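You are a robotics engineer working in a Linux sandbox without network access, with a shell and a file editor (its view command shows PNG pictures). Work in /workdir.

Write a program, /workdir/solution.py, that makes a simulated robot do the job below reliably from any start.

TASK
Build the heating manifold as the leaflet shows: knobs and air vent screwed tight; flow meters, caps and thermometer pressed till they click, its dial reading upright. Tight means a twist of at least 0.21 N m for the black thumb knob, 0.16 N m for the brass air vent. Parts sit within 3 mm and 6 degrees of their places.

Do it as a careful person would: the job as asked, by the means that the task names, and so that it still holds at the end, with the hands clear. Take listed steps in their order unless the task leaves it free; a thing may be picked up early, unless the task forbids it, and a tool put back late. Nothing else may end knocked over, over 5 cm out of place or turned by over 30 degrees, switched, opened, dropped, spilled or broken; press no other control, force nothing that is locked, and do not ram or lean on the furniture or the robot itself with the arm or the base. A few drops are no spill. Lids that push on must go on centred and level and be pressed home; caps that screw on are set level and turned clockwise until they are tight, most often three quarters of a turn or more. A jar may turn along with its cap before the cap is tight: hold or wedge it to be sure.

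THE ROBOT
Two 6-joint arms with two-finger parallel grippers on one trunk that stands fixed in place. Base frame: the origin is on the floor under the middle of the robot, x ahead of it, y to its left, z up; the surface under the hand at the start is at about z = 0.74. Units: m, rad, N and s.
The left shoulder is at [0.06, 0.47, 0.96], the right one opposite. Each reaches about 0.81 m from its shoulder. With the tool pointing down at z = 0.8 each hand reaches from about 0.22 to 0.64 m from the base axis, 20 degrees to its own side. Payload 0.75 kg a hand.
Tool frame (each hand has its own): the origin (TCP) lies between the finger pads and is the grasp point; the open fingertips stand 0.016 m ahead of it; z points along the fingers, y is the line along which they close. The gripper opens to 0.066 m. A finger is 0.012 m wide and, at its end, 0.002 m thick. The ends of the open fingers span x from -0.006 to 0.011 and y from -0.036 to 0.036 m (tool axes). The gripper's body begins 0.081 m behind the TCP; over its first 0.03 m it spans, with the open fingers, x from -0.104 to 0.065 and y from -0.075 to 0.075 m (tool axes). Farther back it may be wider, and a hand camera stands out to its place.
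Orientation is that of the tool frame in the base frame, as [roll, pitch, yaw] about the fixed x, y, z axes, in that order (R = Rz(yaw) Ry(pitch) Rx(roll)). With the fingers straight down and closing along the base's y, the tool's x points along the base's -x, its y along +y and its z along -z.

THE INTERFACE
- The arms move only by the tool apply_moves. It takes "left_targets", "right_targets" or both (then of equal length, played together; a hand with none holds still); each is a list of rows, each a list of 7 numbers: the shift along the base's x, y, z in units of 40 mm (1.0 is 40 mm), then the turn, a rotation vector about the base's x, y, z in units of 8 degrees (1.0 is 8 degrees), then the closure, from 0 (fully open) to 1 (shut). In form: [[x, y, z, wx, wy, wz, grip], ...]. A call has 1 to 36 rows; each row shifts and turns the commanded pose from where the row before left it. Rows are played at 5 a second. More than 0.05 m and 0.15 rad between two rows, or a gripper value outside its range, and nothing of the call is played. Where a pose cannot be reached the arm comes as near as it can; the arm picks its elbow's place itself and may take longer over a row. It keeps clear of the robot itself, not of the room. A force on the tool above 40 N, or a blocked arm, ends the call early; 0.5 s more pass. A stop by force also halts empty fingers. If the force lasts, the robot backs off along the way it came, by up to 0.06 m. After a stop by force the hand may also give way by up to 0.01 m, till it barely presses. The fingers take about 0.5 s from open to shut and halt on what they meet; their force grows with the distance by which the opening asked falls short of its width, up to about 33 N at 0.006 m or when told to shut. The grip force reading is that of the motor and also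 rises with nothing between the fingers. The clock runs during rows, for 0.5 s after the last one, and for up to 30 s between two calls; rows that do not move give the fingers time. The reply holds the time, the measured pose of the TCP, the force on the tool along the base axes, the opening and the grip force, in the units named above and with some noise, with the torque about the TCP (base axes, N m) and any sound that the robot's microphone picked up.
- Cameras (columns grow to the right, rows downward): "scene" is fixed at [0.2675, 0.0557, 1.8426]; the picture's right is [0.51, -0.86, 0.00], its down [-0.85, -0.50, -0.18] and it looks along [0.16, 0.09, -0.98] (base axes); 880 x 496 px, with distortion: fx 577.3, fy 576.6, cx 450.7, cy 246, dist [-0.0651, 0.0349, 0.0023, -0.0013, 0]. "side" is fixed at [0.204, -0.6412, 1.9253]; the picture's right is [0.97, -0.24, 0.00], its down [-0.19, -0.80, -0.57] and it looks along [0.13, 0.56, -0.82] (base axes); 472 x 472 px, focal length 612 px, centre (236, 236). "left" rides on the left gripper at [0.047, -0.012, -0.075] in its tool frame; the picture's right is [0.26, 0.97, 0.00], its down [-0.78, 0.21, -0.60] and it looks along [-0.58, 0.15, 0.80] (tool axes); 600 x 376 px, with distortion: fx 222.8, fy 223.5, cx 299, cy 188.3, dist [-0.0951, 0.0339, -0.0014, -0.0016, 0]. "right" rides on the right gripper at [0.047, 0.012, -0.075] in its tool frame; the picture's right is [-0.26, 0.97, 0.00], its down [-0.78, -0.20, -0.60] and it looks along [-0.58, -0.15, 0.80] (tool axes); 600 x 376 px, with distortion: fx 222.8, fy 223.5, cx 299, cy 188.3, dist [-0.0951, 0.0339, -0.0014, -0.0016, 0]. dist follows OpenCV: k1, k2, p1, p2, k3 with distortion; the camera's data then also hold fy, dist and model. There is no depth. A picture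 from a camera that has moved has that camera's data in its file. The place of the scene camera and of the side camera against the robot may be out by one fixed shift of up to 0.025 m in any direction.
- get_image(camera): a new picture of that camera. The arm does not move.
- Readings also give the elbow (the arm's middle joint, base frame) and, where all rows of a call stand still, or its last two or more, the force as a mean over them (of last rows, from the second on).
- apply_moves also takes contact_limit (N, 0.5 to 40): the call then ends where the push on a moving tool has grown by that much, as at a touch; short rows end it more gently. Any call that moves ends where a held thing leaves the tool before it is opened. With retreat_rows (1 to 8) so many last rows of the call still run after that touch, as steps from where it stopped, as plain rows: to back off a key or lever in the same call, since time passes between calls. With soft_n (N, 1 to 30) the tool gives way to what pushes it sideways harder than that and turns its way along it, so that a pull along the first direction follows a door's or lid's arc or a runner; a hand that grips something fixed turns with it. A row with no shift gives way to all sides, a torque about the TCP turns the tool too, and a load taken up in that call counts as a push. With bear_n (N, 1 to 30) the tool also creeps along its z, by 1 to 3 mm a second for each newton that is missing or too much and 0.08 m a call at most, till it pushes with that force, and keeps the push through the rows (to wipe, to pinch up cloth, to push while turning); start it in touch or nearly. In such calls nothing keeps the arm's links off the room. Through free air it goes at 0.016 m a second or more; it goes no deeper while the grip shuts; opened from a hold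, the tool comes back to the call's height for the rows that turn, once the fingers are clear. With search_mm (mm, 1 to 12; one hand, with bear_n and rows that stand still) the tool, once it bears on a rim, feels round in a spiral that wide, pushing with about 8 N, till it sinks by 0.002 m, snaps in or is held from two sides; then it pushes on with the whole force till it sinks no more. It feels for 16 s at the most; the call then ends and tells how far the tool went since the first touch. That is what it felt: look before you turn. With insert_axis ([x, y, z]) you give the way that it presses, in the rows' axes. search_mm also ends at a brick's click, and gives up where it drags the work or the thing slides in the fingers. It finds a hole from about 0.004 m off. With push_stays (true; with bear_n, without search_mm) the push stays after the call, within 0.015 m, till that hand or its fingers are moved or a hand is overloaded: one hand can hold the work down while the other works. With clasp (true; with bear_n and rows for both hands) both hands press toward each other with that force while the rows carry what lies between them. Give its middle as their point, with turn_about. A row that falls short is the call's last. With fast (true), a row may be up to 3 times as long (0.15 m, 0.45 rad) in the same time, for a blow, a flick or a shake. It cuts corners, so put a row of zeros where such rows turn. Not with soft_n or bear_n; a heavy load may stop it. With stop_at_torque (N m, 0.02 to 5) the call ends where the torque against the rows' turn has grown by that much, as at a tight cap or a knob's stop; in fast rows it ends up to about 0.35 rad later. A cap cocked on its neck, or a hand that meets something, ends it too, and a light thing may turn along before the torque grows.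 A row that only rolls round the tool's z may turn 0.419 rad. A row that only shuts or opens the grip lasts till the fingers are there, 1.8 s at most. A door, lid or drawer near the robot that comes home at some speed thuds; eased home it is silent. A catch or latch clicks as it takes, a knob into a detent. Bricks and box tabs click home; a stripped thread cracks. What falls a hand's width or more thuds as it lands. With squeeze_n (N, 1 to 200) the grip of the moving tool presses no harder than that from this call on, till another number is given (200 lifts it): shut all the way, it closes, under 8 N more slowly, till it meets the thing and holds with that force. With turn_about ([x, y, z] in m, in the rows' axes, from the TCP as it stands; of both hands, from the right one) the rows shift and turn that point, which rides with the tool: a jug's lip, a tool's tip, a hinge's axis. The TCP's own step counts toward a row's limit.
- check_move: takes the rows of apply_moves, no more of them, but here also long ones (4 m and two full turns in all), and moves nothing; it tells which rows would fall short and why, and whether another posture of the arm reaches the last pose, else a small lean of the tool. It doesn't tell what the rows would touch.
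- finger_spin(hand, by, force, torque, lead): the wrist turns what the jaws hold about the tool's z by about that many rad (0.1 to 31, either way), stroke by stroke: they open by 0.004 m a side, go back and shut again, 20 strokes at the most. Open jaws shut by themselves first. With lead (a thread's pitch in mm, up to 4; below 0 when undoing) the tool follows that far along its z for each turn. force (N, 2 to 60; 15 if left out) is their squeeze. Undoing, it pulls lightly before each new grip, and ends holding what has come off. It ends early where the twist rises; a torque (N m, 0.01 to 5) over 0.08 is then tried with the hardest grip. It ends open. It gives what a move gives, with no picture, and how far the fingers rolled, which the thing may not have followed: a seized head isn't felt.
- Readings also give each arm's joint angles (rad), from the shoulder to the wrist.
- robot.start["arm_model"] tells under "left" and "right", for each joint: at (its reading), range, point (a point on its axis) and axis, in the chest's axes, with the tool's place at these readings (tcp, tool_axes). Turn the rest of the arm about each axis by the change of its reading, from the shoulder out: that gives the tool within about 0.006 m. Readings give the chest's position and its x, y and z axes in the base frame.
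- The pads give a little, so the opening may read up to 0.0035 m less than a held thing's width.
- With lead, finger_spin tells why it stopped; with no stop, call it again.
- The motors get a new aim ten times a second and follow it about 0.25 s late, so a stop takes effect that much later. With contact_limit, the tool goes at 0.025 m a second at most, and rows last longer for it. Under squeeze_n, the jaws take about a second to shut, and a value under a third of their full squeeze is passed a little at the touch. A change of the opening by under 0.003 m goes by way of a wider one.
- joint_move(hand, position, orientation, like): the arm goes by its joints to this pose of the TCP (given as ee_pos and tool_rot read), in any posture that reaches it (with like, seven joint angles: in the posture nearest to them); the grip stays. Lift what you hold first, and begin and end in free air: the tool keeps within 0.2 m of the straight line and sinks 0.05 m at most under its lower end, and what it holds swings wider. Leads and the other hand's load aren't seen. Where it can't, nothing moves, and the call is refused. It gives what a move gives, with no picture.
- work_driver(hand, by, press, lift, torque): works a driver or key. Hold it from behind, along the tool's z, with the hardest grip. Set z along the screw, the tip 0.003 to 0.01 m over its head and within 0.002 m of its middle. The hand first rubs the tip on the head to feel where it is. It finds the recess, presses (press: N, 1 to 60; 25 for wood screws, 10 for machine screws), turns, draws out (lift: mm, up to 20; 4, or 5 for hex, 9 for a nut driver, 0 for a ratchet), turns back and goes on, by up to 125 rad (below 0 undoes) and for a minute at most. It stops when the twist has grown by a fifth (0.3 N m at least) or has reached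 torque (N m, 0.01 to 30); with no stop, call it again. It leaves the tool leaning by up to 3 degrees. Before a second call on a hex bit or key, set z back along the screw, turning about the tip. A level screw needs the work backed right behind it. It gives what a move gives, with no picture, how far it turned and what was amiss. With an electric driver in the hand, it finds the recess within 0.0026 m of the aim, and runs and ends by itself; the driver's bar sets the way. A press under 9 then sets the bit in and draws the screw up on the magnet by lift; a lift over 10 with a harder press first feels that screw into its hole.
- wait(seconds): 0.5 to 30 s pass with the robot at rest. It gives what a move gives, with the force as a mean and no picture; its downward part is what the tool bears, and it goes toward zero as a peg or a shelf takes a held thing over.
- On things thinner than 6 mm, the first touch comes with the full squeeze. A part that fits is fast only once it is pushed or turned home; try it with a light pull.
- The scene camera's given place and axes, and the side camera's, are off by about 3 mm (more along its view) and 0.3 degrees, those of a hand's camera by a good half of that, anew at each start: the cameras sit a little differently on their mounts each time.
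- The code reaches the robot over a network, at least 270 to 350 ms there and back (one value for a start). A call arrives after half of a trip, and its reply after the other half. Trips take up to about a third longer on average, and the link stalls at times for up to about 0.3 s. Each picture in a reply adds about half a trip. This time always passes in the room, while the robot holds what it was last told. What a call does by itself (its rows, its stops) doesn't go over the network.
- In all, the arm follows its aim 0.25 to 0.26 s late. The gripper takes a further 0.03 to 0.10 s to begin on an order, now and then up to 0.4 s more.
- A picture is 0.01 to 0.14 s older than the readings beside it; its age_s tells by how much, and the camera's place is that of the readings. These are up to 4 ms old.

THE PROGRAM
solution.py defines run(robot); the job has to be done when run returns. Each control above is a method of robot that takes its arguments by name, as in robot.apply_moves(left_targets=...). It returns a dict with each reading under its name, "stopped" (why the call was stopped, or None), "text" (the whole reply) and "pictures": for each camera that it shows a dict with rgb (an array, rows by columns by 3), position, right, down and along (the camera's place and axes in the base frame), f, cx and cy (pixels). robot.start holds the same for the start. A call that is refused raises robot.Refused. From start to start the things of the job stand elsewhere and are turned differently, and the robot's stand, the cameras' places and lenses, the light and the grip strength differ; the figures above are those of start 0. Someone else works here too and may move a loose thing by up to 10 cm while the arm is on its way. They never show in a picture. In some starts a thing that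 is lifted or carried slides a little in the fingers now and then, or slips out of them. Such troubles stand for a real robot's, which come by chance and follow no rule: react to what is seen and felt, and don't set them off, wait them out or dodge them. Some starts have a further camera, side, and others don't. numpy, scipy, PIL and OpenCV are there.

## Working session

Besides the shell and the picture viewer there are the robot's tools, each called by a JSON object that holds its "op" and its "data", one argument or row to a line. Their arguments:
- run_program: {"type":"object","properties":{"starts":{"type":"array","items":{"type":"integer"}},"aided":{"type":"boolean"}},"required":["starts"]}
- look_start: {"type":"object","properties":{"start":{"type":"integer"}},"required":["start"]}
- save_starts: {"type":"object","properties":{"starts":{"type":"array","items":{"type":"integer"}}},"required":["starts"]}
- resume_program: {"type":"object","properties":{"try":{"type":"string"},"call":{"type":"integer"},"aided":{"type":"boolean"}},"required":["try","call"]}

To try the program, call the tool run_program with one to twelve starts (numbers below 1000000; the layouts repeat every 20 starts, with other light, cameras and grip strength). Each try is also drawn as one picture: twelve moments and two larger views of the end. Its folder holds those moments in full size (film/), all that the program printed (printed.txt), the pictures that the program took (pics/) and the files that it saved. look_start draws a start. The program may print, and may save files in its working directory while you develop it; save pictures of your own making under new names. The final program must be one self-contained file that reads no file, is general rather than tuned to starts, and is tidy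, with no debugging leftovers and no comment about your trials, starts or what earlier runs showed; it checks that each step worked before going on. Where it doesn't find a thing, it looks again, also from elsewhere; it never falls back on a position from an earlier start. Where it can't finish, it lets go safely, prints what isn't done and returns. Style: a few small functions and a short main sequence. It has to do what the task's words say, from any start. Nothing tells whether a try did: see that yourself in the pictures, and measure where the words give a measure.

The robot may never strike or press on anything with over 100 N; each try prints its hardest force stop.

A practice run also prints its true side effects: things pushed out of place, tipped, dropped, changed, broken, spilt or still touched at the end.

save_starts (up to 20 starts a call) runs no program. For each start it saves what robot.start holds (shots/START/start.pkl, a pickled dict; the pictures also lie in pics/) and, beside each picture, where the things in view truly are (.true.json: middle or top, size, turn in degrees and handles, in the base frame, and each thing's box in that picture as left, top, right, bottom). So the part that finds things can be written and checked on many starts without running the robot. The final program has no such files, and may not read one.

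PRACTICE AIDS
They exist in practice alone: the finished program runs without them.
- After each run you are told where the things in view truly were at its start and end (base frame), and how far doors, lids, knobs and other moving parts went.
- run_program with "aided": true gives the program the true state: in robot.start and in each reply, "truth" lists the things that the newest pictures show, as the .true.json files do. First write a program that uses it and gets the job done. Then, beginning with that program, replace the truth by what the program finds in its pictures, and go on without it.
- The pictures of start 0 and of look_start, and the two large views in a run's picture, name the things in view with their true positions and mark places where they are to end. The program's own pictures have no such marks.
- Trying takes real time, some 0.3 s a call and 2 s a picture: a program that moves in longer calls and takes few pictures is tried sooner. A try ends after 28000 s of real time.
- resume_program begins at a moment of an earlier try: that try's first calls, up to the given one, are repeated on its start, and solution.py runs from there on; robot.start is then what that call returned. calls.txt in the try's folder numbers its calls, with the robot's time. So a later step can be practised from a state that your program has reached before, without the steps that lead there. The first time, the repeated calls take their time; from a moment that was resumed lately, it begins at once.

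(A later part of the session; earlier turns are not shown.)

View /workdir/v/a.png

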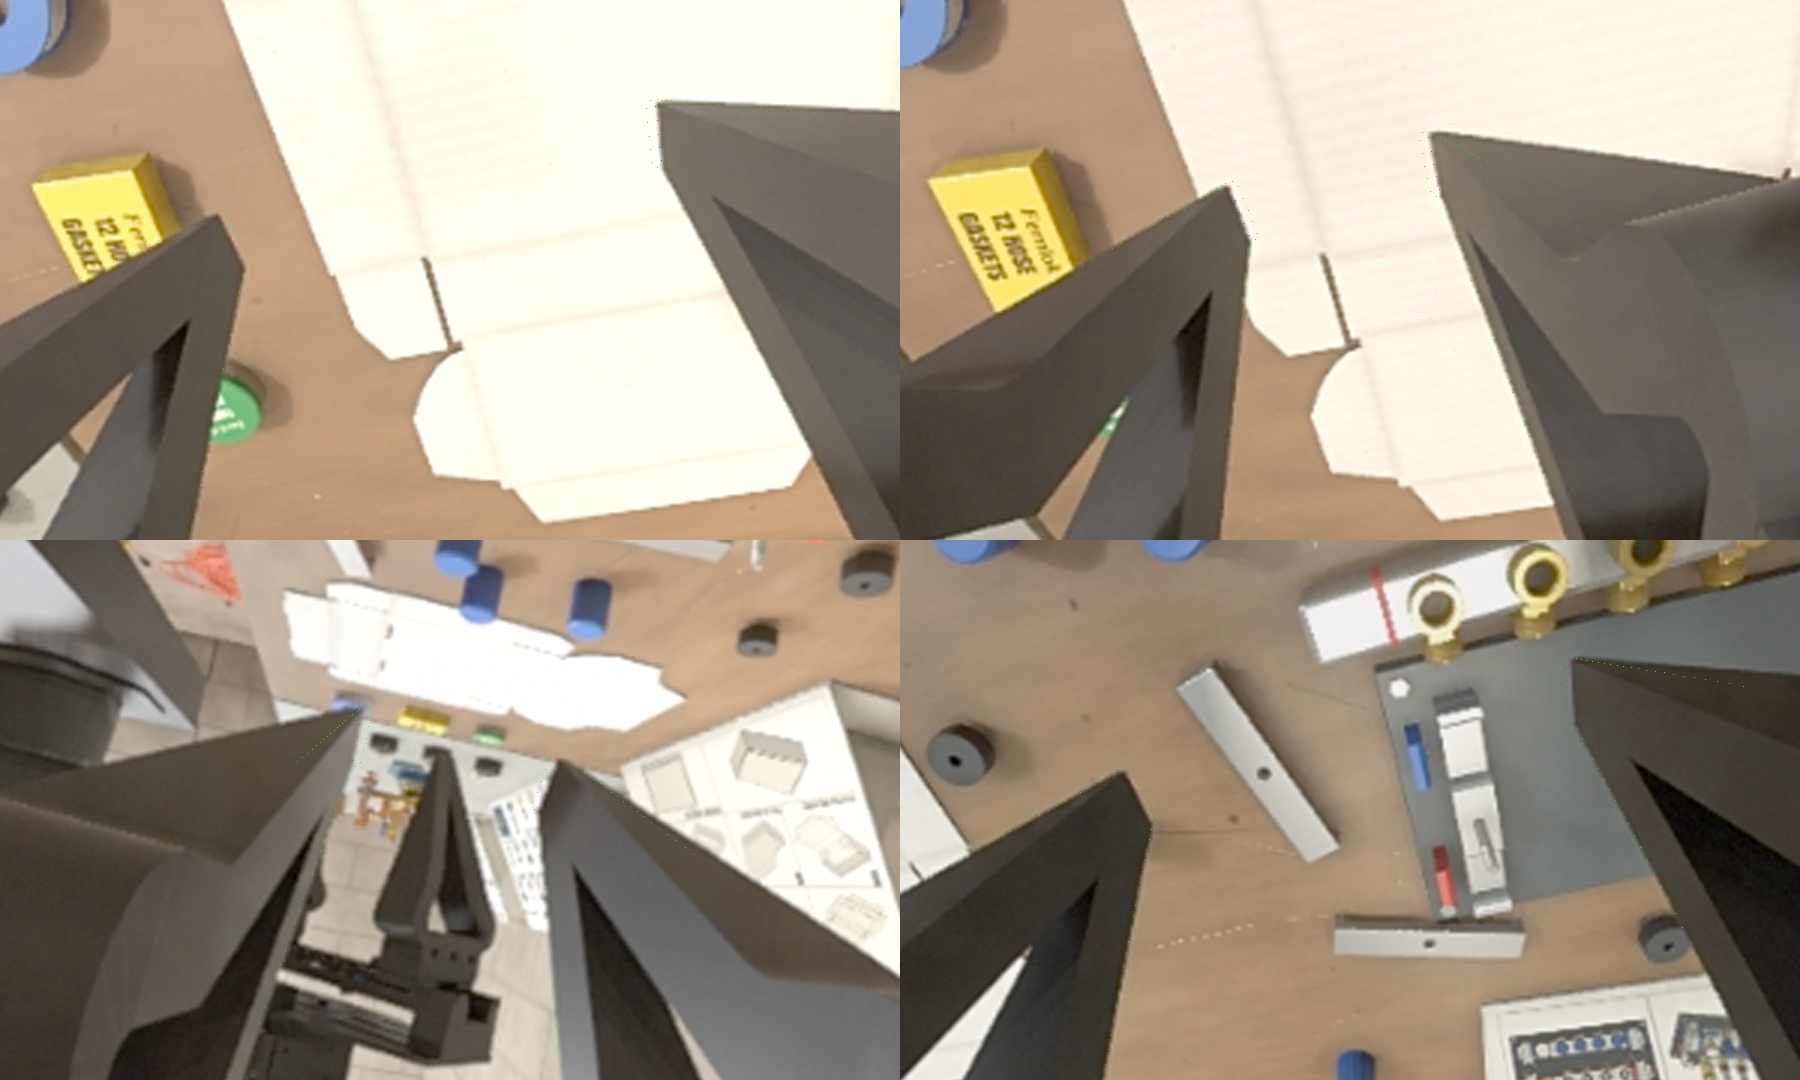

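```bash
cd /workdir && ls -la . src runs && cat src/a_geometry.py src/c_vision.py
```

```text
.:
total 80
drwxr-xr-x  8 agent agent 4096 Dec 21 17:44 .
drwxr-xr-x 22 root  root  4096 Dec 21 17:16 ..
-rw-r--r--  1 agent agent 5046 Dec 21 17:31 ba.py
-rw-r--r--  1 agent agent 4091 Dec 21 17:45 core.py
-rw-r--r--  1 agent agent 1998 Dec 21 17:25 dev.py
-rw-r--r--  1 agent agent 2228 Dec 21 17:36 exp.py
-rw-r--r--  1 agent agent 2017 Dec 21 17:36 explib.py
-rw-r--r--  1 agent agent 2435 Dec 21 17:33 fiterr.py
-rw-r--r--  1 agent agent  409 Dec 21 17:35 gauge.py
-rw-r--r--  1 agent agent 1113 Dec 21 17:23 mont.py
drwxr-xr-x  2 agent agent 4096 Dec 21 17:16 pics
drwxr-xr-x  7 agent agent 4096 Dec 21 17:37 runs
drwxr-xr-x 22 agent agent 4096 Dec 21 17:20 shots
-rw-r--r--  1 agent agent 4245 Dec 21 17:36 solution.py
drwxr-xr-x  2 agent agent 4096 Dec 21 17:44 src
drwxr-xr-x  3 agent agent 4096 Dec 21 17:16 start0
drwxr-xr-x  2 agent agent 4096 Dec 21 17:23 v

runs:
total 28
drwxr-xr-x 7 agent agent 4096 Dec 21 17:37 .
drwxr-xr-x 8 agent agent 4096 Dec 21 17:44 ..
drwxr-xr-x 4 agent agent 4096 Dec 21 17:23 002_start0
drwxr-xr-x 3 agent agent 4096 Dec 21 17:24 003_start12
drwxr-xr-x 4 agent agent 4096 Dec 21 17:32 004_start0
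drwxr-xr-x 4 agent agent 4096 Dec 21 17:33 004_start2
drwxr-xr-x 4 agent agent 4096 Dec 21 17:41 005_start20

src:
total 28
drwxr-xr-x 2 agent agent 4096 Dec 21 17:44 .
drwxr-xr-x 8 agent agent 4096 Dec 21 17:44 ..
-rw-r--r-- 1 agent agent 5950 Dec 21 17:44 a_geometry.py
-rw-r--r-- 1 agent agent 9569 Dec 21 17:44 c_vision.py
"""Builds the heating manifold: bars, bridges, knobs, vent, flow meters, inserts, caps, thermometer.

Every part has a small solid model. The scene camera finds the parts roughly; the hand cameras
fit the models' edges to place them exactly, and calibrate the arms against the base plate.
Poses are 4 x 4 matrices in metres; the models' measures are in millimetres.
"""
import itertools

import cv2
import numpy as np
from scipy.spatial.transform import Rotation

MM = 0.001
DEG = np.pi / 180
BENCH = 0.74
HANDS = ("left", "right")


class Trouble(Exception):
    """A step did not work out."""


# ---------------------------------------------------------------- poses

def pose(position=(0, 0, 0), turn=(0, 0, 0)):
    """Pose from a position and a rotation vector."""
    matrix = np.eye(4)
    matrix[:3, :3] = cv2.Rodrigues(np.array(turn, float))[0]
    matrix[:3, 3] = position
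    return matrix


def inverse(matrix):
    result = np.eye(4)
    result[:3, :3] = matrix[:3, :3].T
    result[:3, 3] = -matrix[:3, 3] @ matrix[:3, :3]
    return result


def apply(matrix, points):
    return np.asarray(points) @ matrix[:3, :3].T + matrix[:3, 3]


def nudged(matrix, step):
    """The pose shifted by step[:3] and turned about its own origin by step[3:], in the outer axes."""
    result = pose(matrix[:3, 3] + step[:3], step[3:])
    result[:3, :3] = result[:3, :3] @ matrix[:3, :3]
    return result


def raised(matrix, height):
    return nudged(matrix, (0, 0, height, 0, 0, 0))


def difference(goal, start):
    """The step that nudges start into goal."""
    turn = Rotation.from_matrix(goal[:3, :3] @ start[:3, :3].T).as_rotvec()
    return np.r_[goal[:3, 3] - start[:3, 3], turn]


def lever(offset):
    """Maps a step of a pose to the step of a pose that rides with it at this offset."""
    result = np.eye(6)
    result[:3, 3:] = np.cross(np.eye(3), offset).T
    return result


def unit(vectors):
    return vectors / (np.linalg.norm(vectors, axis=-1, keepdims=True) + 1e-12)


def yaw_of(matrix):
    return np.arctan2(matrix[1, 0], matrix[0, 0])


def spread(xy, z, lean, yaw):
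    """Covariance of a step, from standard deviations in millimetres and degrees."""
    return np.diag(np.square([xy * MM, xy * MM, z * MM, lean * DEG, lean * DEG, yaw * DEG]))


# ---------------------------------------------------------------- solid models

BLUE, RED, BRASS, GREY, WHITE, DARK = range(6)


def block(colour, x, y, z):
    (x0, x1), (y0, y1), (z0, z1) = sorted(x), sorted(y), sorted(z)
    ring = [(x0, y0), (x1, y0), (x1, y1), (x0, y1)]
    return colour, np.c_[ring, [z0] * 4], np.c_[ring, [z1] * 4]


def drum(colour, radius, z, at=(0, 0), sides=20, top_radius=None):
    angles = np.arange(sides) * 2 * np.pi / sides
    ring = np.c_[np.cos(angles), np.sin(angles)]
    return (colour, np.c_[at + ring * radius, [z[0]] * sides],
            np.c_[at + ring * (top_radius or radius), [z[1]] * sides])


def moved(solid, position=(0, 0, 0), turn=(0, 0, 0)):
    colour, lower, upper = solid
    return colour, apply(pose(position, turn), lower), apply(pose(position, turn), upper)


class Model:
    """Convex prisms, each (colour, lower ring, upper ring), with points sampled along their edges."""

    def __init__(self, solids, spacing=2.0):
        self.solids = solids
        planes, samples, self.first_plane = [], [], []
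        for index, (colour, lower, upper) in enumerate(solids):
            sides = unit(np.cross(np.roll(lower, -1, 0) - lower, upper - lower))
            bottom = -unit(np.cross(lower, np.roll(lower, -1, 0)).sum(0))
            top = unit(np.cross(upper, np.roll(upper, -1, 0)).sum(0))
            self.first_plane.append(len(planes))
            planes += [np.r_[n, -n @ p * MM] for n, p in zip([*sides, bottom, top], [*lower, lower[0], upper[0]])]
            for i in range(len(lower)):
                for a, b, faces, sharp in ((lower[i - 1], lower[i], (bottom, sides[i - 1]), True),
                                           (upper[i - 1], upper[i], (top, sides[i - 1]), True),
                                           (lower[i], upper[i], (sides[i - 1], sides[i]), len(lower) < 8)):
                    count = int(np.linalg.norm(b - a) / spacing + 0.877) or 1
                    samples += [np.r_[(a + (b - a) * (k + 0.5) / count) * MM, (b - a) / count * MM, *faces,
                                      sharp, colour, index] for k in range(count)]
        self.planes = np.array(planes, np.float32)
        samples = np.array(samples)
        colours = np.array([solid[0] for solid in solids])
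        touching = (self.depths(samples[:, :3]) < 0.05 * MM) & (samples[:, 14:] != np.arange(len(solids)))
        samples = samples[~(touching & (samples[:, 13:14] == colours)).any(1)]
        self.points, self.spans, self.face_a, self.face_b = (samples[:, i:i + 3] for i in (0, 3, 6, 9))
        self.sharp, self.colour = samples[:, 12] > 0, samples[:, 13].astype(int)
        self.corners = np.vstack([ring for solid in solids for ring in solid[1:]]) * MM
        self.low, self.high = self.corners.min(0), self.corners.max(0)

    def heights(self, points):
        return np.asarray(points, np.float32) @ self.planes[:, :3].T + self.planes[:, 3]

    def depths(self, points):
        """About how far each point lies outside each solid."""
        return np.maximum.reduceat(self.heights(points), self.first_plane, axis=1)

    def hides(self, points, eye, margin=-0.3 * MM):
        """Which points cannot be seen from the eye."""
        start, end = self.heights(points) - margin, self.heights(eye) - margin
        with np.errstate(divide="ignore", invalid="ignore"):
            crossing = start / (start - end)
        enter = np.maximum.reduceat(np.where(start > 0, np.where(end > 0, 2, crossing), 0), self.first_plane, axis=1)
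        leave = np.minimum.reduceat(np.where((start <= 0) & (end > 0), crossing, 1), self.first_plane, axis=1)
        return (enter < leave).any(1)


# ---------------------------------------------------------------- pictures and edge fitting

# For each colour: how its outline shows in log red, green and blue (inside minus outside), and
# how much a mere step in brightness counts.
CONTRAST = np.array([(-0.7, 0, 0.7), (1.1, -1.1, 0), (0.3, 1.2, -1.5), (-1.3, 0, 1.3), (-0.6, 0.4, 1.0), (-1.0, -0.4, 0.7)])
SHADING = np.array([0.15, 0.15, 0.25, 0.8, 0.3, 0.3])


class View:
    """A picture with its lens and the believed pose of its camera."""

    def __init__(self, picture, camera, occluders=()):
        self.rgb, self.camera, self.occluders = picture["rgb"], camera, list(occluders)
        self.focal = np.array([picture["f"], picture.get("fy", picture["f"])])
        self.centre = np.array([picture["cx"], picture["cy"]])
        self.distortion = np.array(picture.get("dist", np.zeros(5)), float)
        self.size = np.array(self.rgb.shape[1::-1])
        self.logs = np.log(self.rgb.astype(np.float32) + 14)
        self.slopes = {}

    def project(self, points):
        local = apply(inverse(self.camera), points)
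        flat = np.clip(local[..., :2] / np.maximum(local[..., 2:], 1e-3), -3, 3)
        x, y = flat[..., 0], flat[..., 1]
        k1, k2, p1, p2, k3 = self.distortion
        r2 = x * x + y * y
        scale = 1 + r2 * (k1 + r2 * (k2 + r2 * k3))
        bent = np.stack([x * scale + 2 * p1 * x * y + p2 * (r2 + 2 * x * x),
                         y * scale + 2 * p2 * x * y + p1 * (r2 + 2 * y * y)], -1)
        return self.centre + self.focal * bent

    def on_level(self, pixel, z):
        """The point at height z that shows at this pixel."""
        matrix = np.array([[self.focal[0], 0, self.centre[0]], [0, self.focal[1], self.centre[1]], [0, 0, 1]])
        flat = cv2.undistortPoints(np.array([[pixel]], float), matrix, self.distortion).ravel()
        ray = self.camera[:3, :3] @ np.r_[flat, 1]
        return self.camera[:3, 3] + ray * (z - self.camera[2, 3]) / ray[2]

    def sees(self, points):
        pixels = self.project(points)
        seen = ((pixels > 3) & (pixels < self.size - 4)).all(1)
        for model, place in self.occluders:
            back = inverse(place)
            seen[seen] = ~model.hides(apply(back, points[seen]), apply(back, self.camera[:3, 3]), 0.4 * MM)
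        return seen

    def slope(self, blur):
        """Gradients of the colours' contrasts and of the brightness, scaled to the height of a step."""
        if blur not in self.slopes:
            smooth = cv2.GaussianBlur(self.logs, (0, 0), blur) * (2.5 * np.hypot(blur, 0.9))
            mixed = smooth @ np.vstack([CONTRAST, [1 / 3] * 3]).T.astype(np.float32)
            self.slopes[blur] = np.stack(np.gradient(mixed, axis=(1, 0)), -1)
        return self.slopes[blur]


class Outline:
    """The edge points of a posed model that a view can see, and how they move with the pose."""

    def __init__(self, view, model, place, most=500):
        eye = apply(inverse(place), view.camera[:3, 3])
        sight = eye - model.points
        front_a, front_b = (sight * model.face_a).sum(1) > 0, (sight * model.face_b).sum(1) > 0
        index = np.flatnonzero((front_a != front_b) | (front_a & model.sharp))
        points = apply(place, model.points[index])
        along = view.project(points + model.spans[index] @ place[:3, :3].T) - view.project(points)
        length = np.linalg.norm(along, axis=1)
        self.whole = length.sum()
        self.stride = max(1.5, self.whole / (2 * most))
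        pick = np.flatnonzero(np.diff(np.floor(np.cumsum(length) / self.stride), prepend=0) > 0)
        pick = pick[~model.hides(model.points[index[pick]], eye)]
        self.possible = len(pick)
        pick = pick[view.sees(points[pick])]
        self.index, points, along = index[pick], points[pick], unit(along[pick])
        self.pixels = view.project(points)
        shifts = np.stack([view.project(points + 1e-5 * axis) - self.pixels for axis in np.eye(3)], -1) / 1e-5
        self.motion = np.concatenate([shifts, np.cross((points - place[:3, 3])[:, None], shifts)], -1)
        outward = np.cross(model.spans[self.index], sight[self.index])
        outward *= np.sign((outward * (model.face_a + model.face_b)[self.index]).sum(1))[:, None]
        normals = along[:, ::-1] * (1, -1)
        self.normals = normals * np.sign(np.einsum("ni,nij,nj->n", normals, shifts, outward @ place[:3, :3].T))[:, None]
        self.colour = model.colour[self.index]
        self.rim = (front_a != front_b)[self.index]
        self.weight = np.where(self.rim, 1.0, 0.4)

    def strength(self, view, pixels, blur):
        """How much the picture looks like each edge point's kind of edge at these pixels (..., n, 2)."""
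        slope = view.slope(blur)
        column, row = np.moveaxis(np.clip(pixels + 0.5, 0, view.size - 1).astype(int), -1, 0)
        colour = -(slope[row, column, self.colour] * self.normals).sum(-1)
        shade = np.abs((slope[row, column, -1] * self.normals).sum(-1))
        return np.tanh(1.5 * np.where(self.rim, np.maximum(colour, 0) + SHADING[self.colour] * shade, shade))

    def profiles(self, view, offsets):
        """Edge strength, interpolated, at these distances along each point's normal."""
        grid = (self.pixels[:, None] + offsets[:, None] * self.normals[:, None]).astype(np.float32)
        rise = np.gradient(cv2.remap(view.logs, grid, None, cv2.INTER_CUBIC, borderMode=cv2.BORDER_REPLICATE), offsets, axis=1)
        rise = cv2.GaussianBlur(rise, (9, 1), 2)
        colour = np.maximum(-np.einsum("nsc,nc->ns", rise, CONTRAST[self.colour]), 0)
        shade = np.abs(rise.mean(2))
        return 3 * np.where(self.rim[:, None], colour + SHADING[self.colour, None] * shade, shade)

    def offsets(self, view, reach):
        """For each point, the distance to the likeliest edge near it and that edge's weight."""
        steps = np.arange(-2 * reach - 1.5, 2 * reach + 1.6, 0.25)
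        profile = self.profiles(view, steps)
        peaks = (profile >= np.roll(profile, 1, 1)) & (profile > np.roll(profile, -1, 1))
        peaks[:, [0, -1]] = False
        merit = peaks * np.tanh(1.5 * profile) * np.exp(-0.5 * (steps / reach) ** 2)
        best = np.clip(merit.argmax(1), 1, len(steps) - 2)
        before, at, after = (profile[np.arange(len(best)), best + k] for k in (-1, 0, 1))
        fine = np.clip(0.5 * (after - before) / np.maximum(2 * at - before - after, 1e-6), -0.5, 0.5)
        return steps[best] + 0.25 * fine, merit.max(1) * self.weight


class Fit:
    """A model's pose in a view: the score tells how well its edges show, the share how much of it is in sight."""

    def __init__(self, view, model, guess, prior):
        self.view, self.model, self.guess = view, model, guess
        self.place, self.prior = guess, prior + 1e-14 * np.eye(6)
        self.score, self.share, self.information = 0.0, 0.0, np.zeros((6, 6))
        if self.search():
            self.polish()

    def search(self, draws=1500):
        """Draws poses from the prior and narrows down on the best of them, from blurred edges to sharp ones."""
        random = np.random.default_rng(0)
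        root, stiffness = np.linalg.cholesky(self.prior), np.linalg.inv(self.prior)
        steps, centre = None, np.zeros(6)
        for _ in range(8):
            outline = Outline(self.view, self.model, nudged(self.guess, centre), 110)
            if len(outline.index) < 12:
                return False
            moves = outline.motion.reshape(-1, 6) / np.sqrt(len(outline.index))
            if steps is None:
                width = np.linalg.norm(moves @ root)
                blur = 4 if width > 14 else 2 if width > 5 else 1
                steps = 1.3 * random.standard_normal((draws * (4 if width > 14 else 1), 6)) @ root.T
                steps[0] = 0
            else:
                cloud = np.linalg.inv(stiffness + moves.T @ moves * 6 / blur ** 2)
                steps = np.vstack([steps, np.repeat(steps, 15, 0) + random.multivariate_normal(np.zeros(6), cloud, 15 * len(steps), method="cholesky")])
            pixels = outline.pixels + ((steps - centre) @ outline.motion.reshape(-1, 6).T).reshape(len(steps), -1, 2)
            merit = outline.strength(self.view, pixels, blur) @ outline.weight / outline.weight.sum()
            merit -= 0.002 * np.einsum("ni,ij,nj->n", steps, stiffness, steps)
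            steps = steps[np.argsort(-merit)[:30]]
            settled = np.linalg.norm(moves @ (steps[0] - centre)) < blur
            centre = steps[0]
            if settled and blur == 1:
                break
            blur = max(1, blur // 2) if settled else blur
        self.place = nudged(self.guess, centre)
        return True

    def polish(self):
        """Gauss-Newton steps on the distances to the nearest edges."""
        stiffness = np.linalg.inv(self.prior)
        for reach in (1.8, 1.3, 1.0, 0.8, 0.8):
            outline = Outline(self.view, self.model, self.place)
            if len(outline.index) < 12:
                return
            offsets, weights = outline.offsets(self.view, reach)
            slopes = np.einsum("ni,nij->nj", outline.normals, outline.motion)
            weighted = slopes.T * weights * min(1.0, outline.stride / 8) / 0.5 ** 2
            self.information = weighted @ slopes
            pull = weighted @ offsets - stiffness @ difference(self.place, self.guess)
            self.place = nudged(self.place, np.linalg.solve(self.information + stiffness, pull))
        self.score = weights.sum() / outline.weight.sum()
        self.share = len(outline.index) / outline.possible
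```

```bash
cd /workdir && cat core.py dev.py gauge.py explib.py fiterr.py mont.py
```

```text
import glob
exec(''.join(open(f).read() for f in ['/workdir/src/a_geometry.py','/workdir/src/c_vision.py']))
from dev import camR,save,start,truth,Rot,pickle
def campose(p,R=None,T=None):
    M=np.eye(4);M[:3,:3]=camR(p) if R is None else R;M[:3,3]=p['position'] if T is None else T;return M
def draw(view,items,scale=2,crop=None,gamma=0.8):
    im=cv2.resize((255*(view.rgb/255.)**gamma).astype(np.uint8),None,fx=scale,fy=scale,interpolation=cv2.INTER_CUBIC)
    for k,(m,T) in enumerate(items):
        o=Outline(view,m,T,3000)
        for p,r in zip(o.pixels,o.rim):
            q=((p+0.5)*scale-0.5).round().astype(int); im[q[1],q[0]]=(0,255,0) if r else (255,0,255)
    if crop is not None: im=im[max(0,int(crop[1]*scale)):int(crop[3]*scale),max(0,int(crop[0]*scale)):int(crop[2]*scale)]
    return np.ascontiguousarray(im[...,::-1])
def shape_fit(make,par,obs,free=None,rounds=(2,2,1.5,1.2,1,0.8,0.8,0.7),sig=1.0):
    """obs: list of [view,place,prior,guess]; joint fit of shape parameters and poses"""
    par=dict(par);keys=free or list(par);p0=dict(par)
    for reach in rounds:
        m=make(par);D=[]
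        for k in keys:
            m2=make({**par,k:par[k]+1e-3}); D.append((m2.points-m.points)/1e-3 if m2.points.shape==m.points.shape else 0*m.points)
        D=np.stack(D,-1);n=len(keys);H=np.eye(n)/sig**2*0.1;g=-0.1*np.array([par[k]-p0[k] for k in keys])/sig**2;back=[]
        for ob in obs:
            v,T,pr,G=ob;o=Outline(v,m,T,800)
            if len(o.index)<12: back.append(None);continue
            off,w=o.offsets(v,reach);A=np.einsum('ni,nij->nj',o.normals,o.motion);B=np.einsum('nj,njk->nk',A[:,:3]@T[:3,:3],D[o.index]);w=w*min(1,o.stride/8)/0.25
            S=np.linalg.inv(pr+1e-14*np.eye(6));Haa=(A.T*w)@A+S;Hab=(A.T*w)@B;ga=(A.T*w)@off-S@difference(T,G);K=np.linalg.inv(Haa)
            H+=(B.T*w)@B-Hab.T@K@Hab;g+=(B.T*w)@off-Hab.T@K@ga;back.append((K,Hab,ga))
        dx=np.linalg.solve(H,g)
        for k,d in zip(keys,dx): par[k]+=d
        for ob,b in zip(obs,back):
            if b: ob[1]=nudged(ob[1],b[0]@(b[2]-b[1]@dx))
    sd=np.sqrt(np.diag(np.linalg.inv(H)))
    print(', '.join('%s=%.2f(%.2f)'%(k,par[k],s) for k,s in zip(keys,sd)))
    return par
CAM={'left':(( 0.047,-0.012,-0.075)),'right':(0.047,0.012,-0.075)}
def toolpose(r,h):
    M=np.eye(4);M[:3,:3]=Rot.from_euler('xyz',r[h+'_tool_rot']).as_matrix();M[:3,3]=r[h+'_ee_pos'];return M
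def group_fit(make,par,groups,free=None,rounds=(3,2,2,1.5,1.2,1,0.8,0.8),sig=1.0):
    """groups: [[(view,arg),...],place,prior,guess]"""
    par=dict(par);keys=free or list(par);p0=dict(par)
    for reach in rounds:
        cache={};n=len(keys);H=np.eye(n)/sig**2*0.1;g=-0.1*np.array([par[k]-p0[k] for k in keys])/sig**2;back=[]
        for ob in groups:
            vs,T,pr,G=ob;S=np.linalg.inv(pr+1e-14*np.eye(6));Haa=S.copy();Hab=np.zeros((6,n));ga=-S@difference(T,G)
            for v,arg in vs:
                if arg not in cache:
                    m=make(par,arg);D=[]
                    for k in keys:
                        m2=make({**par,k:par[k]+1e-3},arg); D.append((m2.points-m.points)/1e-3 if m2.points.shape==m.points.shape else 0*m.points)
                    cache[arg]=m,np.stack(D,-1)
                m,D=cache[arg];o=Outline(v,m,T,800)
                if len(o.index)<12: continue
                off,w=o.offsets(v,reach);A=np.einsum('ni,nij->nj',o.normals,o.motion);B=np.einsum('nj,njk->nk',A[:,:3]@T[:3,:3],D[o.index]);w=w*min(1,o.stride/8)/0.25
                Haa+=(A.T*w)@A;Hab+=(A.T*w)@B;ga+=(A.T*w)@off;H+=(B.T*w)@B;g+=(B.T*w)@off
            K=np.linalg.inv(Haa);H-=Hab.T@K@Hab;g-=Hab.T@K@ga;back.append((K,Hab,ga))
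        dx=np.linalg.solve(H,g)
        for k,d in zip(keys,dx): par[k]+=d
        for ob,b in zip(groups,back): ob[1]=nudged(ob[1],b[0]@(b[2]-b[1]@dx))
    sd=np.sqrt(np.diag(np.linalg.inv(H)))
    print(', '.join('%s=%.2f(%.2f)'%(k,par[k],s) for k,s in zip(keys,sd)))
    return par
MOUNT={h:np.array([[s*0.256,-0.7758,-0.5767,0.0473],[0.9667,s*0.2054,s*0.1527,-s*0.0124],[0,-0.5966,0.8025,-0.0755],[0,0,0,1]]) for h,s in(('left',1),('right',-1))}
import numpy as np, cv2, pickle, json
from scipy.spatial.transform import Rotation as Rot
def start(s): return pickle.load(open(f'/workdir/shots/{s}/start.pkl','rb'))
def truth(s,c='scene'): return json.load(open(f'/workdir/shots/{s}/pics/000_{c}.true.json'))['things']
def camR(p):
    R=np.array([p['right'],p['down'],p['along']],float).T
    u,_,v=np.linalg.svd(R); return u@v
def proj(p,P,R=None,t=None):
    R=camR(p) if R is None else R; t=np.array(p['position']) if t is None else t
    c=(np.asarray(P,float)-t)@R
    x,y=c[...,0]/c[...,2],c[...,1]/c[...,2]
    k1,k2,p1,p2,k3=p.get('dist',[0]*5)
    r2=x*x+y*y; k=1+k1*r2+k2*r2*r2
    return np.stack([p['cx']+p['f']*(x*k+2*p1*x*y+p2*(r2+2*x*x)),p['cy']+p.get('fy',p['f'])*(y*k+p1*(r2+2*y*y)+2*p2*x*y)],-1)
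def rays(p,uv):
    K=np.array([[p['f'],0,p['cx']],[0,p.get('fy',p['f']),p['cy']],[0,0,1.]])
    q=cv2.undistortPointsIter(np.asarray(uv,float).reshape(-1,1,2),K,np.array(p.get('dist',[0]*5),float),None,None,(3,50,1e-9)).reshape(-1,2)
    return np.c_[q,np.ones(len(q))]
def back(p,uv,z,R=None,t=None):
    R=camR(p) if R is None else R; t=np.array(p['position']) if t is None else t
    d=rays(p,uv)@R.T
    return t+d*((z-t[2])/d[:,2])[:,None]
def ortho(p,z,x0,x1,y0,y1,res,R=None,t=None):
    xs=np.arange(x1,x0,-res); ys=np.arange(y1,y0,-res)
    X,Y=np.meshgrid(xs,ys,indexing='ij')
    uv=proj(p,np.stack([X,Y,np.full_like(X,z)],-1),R,t).astype(np.float32)
    return cv2.remap(p['rgb'],uv[...,0],uv[...,1],cv2.INTER_CUBIC)
def save(f,rgb): cv2.imwrite(f,np.ascontiguousarray(rgb[...,::-1]))
def calib(s,c='scene'):
    from scipy.optimize import least_squares
    p=start(s)['pictures'][c]; T=truth(s,c)
    T=[t for t in T if 'box' in t and max(t['size'])<0.06 and not t['tilt']]
    P=np.array([t['centre'] for t in T]); uv=np.array([[(t['box'][0]+t['box'][2])/2,(t['box'][1]+t['box'][3])/2] for t in T])
    r=least_squares(lambda x:(proj(p,P,t=p['position']+x)-uv).ravel(),np.zeros(3))
    return r.x,np.abs(r.fun).max()
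from dev import *
import sys
def load(run,g):
    P,Xs,masks=pickle.load(open(run+'/ba.pkl','rb'))
    t,w,s=np.array(g[:3])/1000,np.radians(g[3:6]),g[6];c=np.array([0.45,0.1,0.85]);G=Rot.from_rotvec(-w).as_matrix()
    f=lambda X:c+((X-t-c)@G.T)/(1+s)
    for p in P: p['T']=f(p['T']);p['R']=G@p['R']
    return P,f(Xs),masks
G0=[-1.3,-4.9,2.4,0.02,0.66,-0.29,-0.0068];G2=[-0.4,7.3,3.5,0.89,0.73,0.47,0.011]
import numpy as np, pickle
from scipy.spatial.transform import Rotation as Rot
LOG=[]
def pose(r,h): return np.array(r[h+'_ee_pos']), Rot.from_euler('xyz',r[h+'_tool_rot']).as_matrix()
DOWN=np.diag([-1.,1,-1])
SH={'left':np.array([0.06,0.47,0.96]),'right':np.array([0.06,-0.47,0.96])}
def down(yaw=0,tilt=0,roll=0): return Rot.from_euler('z',yaw,degrees=True).as_matrix()@Rot.from_euler('y',-tilt,degrees=True).as_matrix()@DOWN@Rot.from_euler('z',roll,degrees=True).as_matrix()
def radial(h,p): return np.degrees(np.arctan2(p[1]-SH[h][1],p[0]-SH[h][0]))
class X:
    def __init__(s,robot):
        s.robot=robot; s.r=robot.start; s.cmd={h:pose(s.r,h) for h in SH}; s.g={h:0 for h in SH}
        LOG.append(('start',None,robot.start))
    def note(s,h,r,verbose=True):
        s.r=r; p,R=s.cmd[h]; q,Q=pose(r,h)
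        if verbose: print(h,np.round(p,4),'err mm',np.round((q-p)*1000,1),'rot',np.round(np.degrees(Rot.from_matrix(Q@R.T).as_rotvec()),2),r['stopped'],r['clock'],'F',r.get(h+'_mean force',r[h+'_ft_force']),r[h+'_gripper_width'])
        LOG.append(('move',(h,p,R),r)); return r
    def go(s,h,p,R=None,g=None,step=0.03,hold=2,**kw):
        p0,R0=s.cmd[h]; R=R0 if R is None else R
        if g is not None: s.g[h]=g
        g=s.g[h]
        d=np.array(p)-p0; w=Rot.from_matrix(R@R0.T).as_rotvec()
        n=int(max(np.ceil(np.linalg.norm(d)/step),np.ceil(np.linalg.norm(w)/0.12),1))
        rows=[[*(d/n/0.04),*(np.degrees(w)/n/8),g]]*n+[[0,0,0,0,0,0,g]]*hold
        r=s.robot.apply_moves(**{h+'_targets':[list(map(float,x)) for x in rows]},**kw)
        s.cmd[h]=(np.array(p,float),R)
        return s.note(h,r)
    def look(s,c):
        x=s.robot.get_image(camera=c); LOG.append(('pic',c,dict(x,last=dict(s.r,pictures=None)))); return x['pictures'][c]
    def save(s): pickle.dump(LOG,open('log.pkl','wb'))
def goto(x,h,p,R,n=2):
    """closed loop on the reading"""
    for i in range(n):
        q,Q=pose(x.r,h); x.cmd[h]=(q,Q)
        if i and np.linalg.norm(q-p)<0.003: break
        x.go(h,p,R)
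import sys
from dev import *
from scipy.optimize import least_squares
am=start(0)['arm_model']
J=[0,1,3,4,5,6]
def fk(h,q):
    m=am[h];R=np.eye(3);t=np.array([0,0,0.96]);ax=[];pt=[]
    for k,j in enumerate(J):
        a=np.array(m['axis'][j]);a=a/np.linalg.norm(a);p=np.array(m['point'][j])
        ax.append(R@a);pt.append(R@p+t)
        Q=Rot.from_rotvec(a*(q[k]-m['at'][j])).as_matrix()
        t=t+R@(p-Q@p);R=R@Q
    return R@np.array(m['tcp'])+t,R@np.array(m['tool_axes']).T,np.array(ax),np.array(pt)
for run in sys.argv[1:]:
    P,Xs,masks=pickle.load(open(run+'/ba.pkl','rb'))
    P=[p for p in P if p['n']>=30]
    A=[];b=[]
    for p in P:
        h=p['cam'];q=np.array(p['last'][h+'_joint angles'])[J];tp=np.array(p['last'][h+'_ee_pos'])
        t,R,ax,pt=fk(h,q)
        D=p['R']@camR(p).T;tt=p['T']+D@(tp-p['position'])
        b.append(np.r_[tt-tp,Rot.from_matrix(D).as_rotvec()])
        Jm=np.r_[np.cross(ax,t-pt).T,ax.T]
        # gravity lever of masses at elbow, wrist, hand
        ms=[(pt[2],0.8,2),(pt[4],0.8,4),(t-0.11*R[:,2],0.9,6)]
        tau=np.array([sum(m*np.cross(c-pt[k],[0,0,-9.81])@ax[k] for c,m,upto in ms if k<upto) for k in range(6)])
        tool=np.r_[R,np.zeros((3,3))];toolr=np.r_[np.zeros((3,3)),R]
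        own=np.c_[Jm,tool,toolr[:,:2],Jm[:,1:5]*tau[1:5]]
        z=np.zeros_like(own)
        d=tp-[0.45,0.1,0.85]
        g=np.c_[np.r_[np.eye(3),np.zeros((3,3))],np.r_[np.cross(np.eye(3),d).T,np.eye(3)],np.r_[d,0,0,0]]
        A.append(np.c_[(own if h=='left' else z),(z if h=='left' else own),g])
    A=np.array(A);b=np.array(b);W=np.array([1000]*3+[300]*3)
    for name,sig in[('offsets',[.05]*6+[1e-6]*5+[1e-7]*4),('+tool',[.05]*6+[.01]*3+[1e-6]*2+[1e-7]*4),('+toolrot',[.05]*6+[.01]*3+[.05]*2+[1e-7]*4),('off+sag',[.05]*6+[.002]*3+[.003]*2+[.02]*4),('all',[.05]*6+[.01]*3+[.05]*2+[.02]*4)]:
        s=np.r_[sig,sig,[.01]*3,[.03]*3,.02]
        x=np.linalg.lstsq(np.r_[(A*W[None,:,None]).reshape(-1,len(s)),np.diag(0.7/s)],np.r_[(b*W).ravel(),np.zeros(len(s))],rcond=None)[0]
        r=b-A@x
        print(name,'rms mm',(r[:,:3].std(0)*1000).round(2),'deg',np.degrees(r[:,3:].std(0)).round(2))
        if name in('off+sag','all'):
          for k in(0,15): print('   ',np.degrees(x[k:k+6]).round(1),(x[k+6:k+9]*1000).round(1),np.degrees(x[k+9:k+11]).round(1),np.degrees(x[k+11:k+15]).round(2))
          print('   ',(x[30:33]*1000).round(1),np.degrees(x[33:36]).round(2),x[36].round(4))
import sys,cv2,numpy as np
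def mont(files,out,cols=2,scale=1.5,flip=False,crop=None):
    ims=[]
    for f in files:
        im=cv2.imread(f) if isinstance(f,str) else f
        if crop: im=im[crop[1]:crop[3],crop[0]:crop[2]]
        if flip: im=im[::-1,::-1]
        im=cv2.resize(np.ascontiguousarray(im),None,fx=scale,fy=scale,interpolation=cv2.INTER_CUBIC)
        if isinstance(f,str): cv2.putText(im,f.split('/')[-1][:-4],(5,18),0,0.55,(0,255,0),1)
        ims.append(im)
    H=max(i.shape[0] for i in ims);W=max(i.shape[1] for i in ims)
    rows=(len(ims)+cols-1)//cols
    o=np.zeros((rows*H,cols*W,3),np.uint8)
    for k,i in enumerate(ims): o[k//cols*H:k//cols*H+i.shape[0],k%cols*W:k%cols*W+i.shape[1]]=i
    cv2.imwrite(out,o)
if __name__=='__main__':
    import argparse
    p=argparse.ArgumentParser();p.add_argument('f',nargs='+');p.add_argument('-o',default='v/a.png');p.add_argument('-c',type=int,default=2);p.add_argument('-s',type=float,default=1.5);p.add_argument('--flip',action='store_true');p.add_argument('--crop',type=int,nargs=4)
    a=p.parse_args();mont(a.f,a.o,a.c,a.s,a.flip,a.crop)
```

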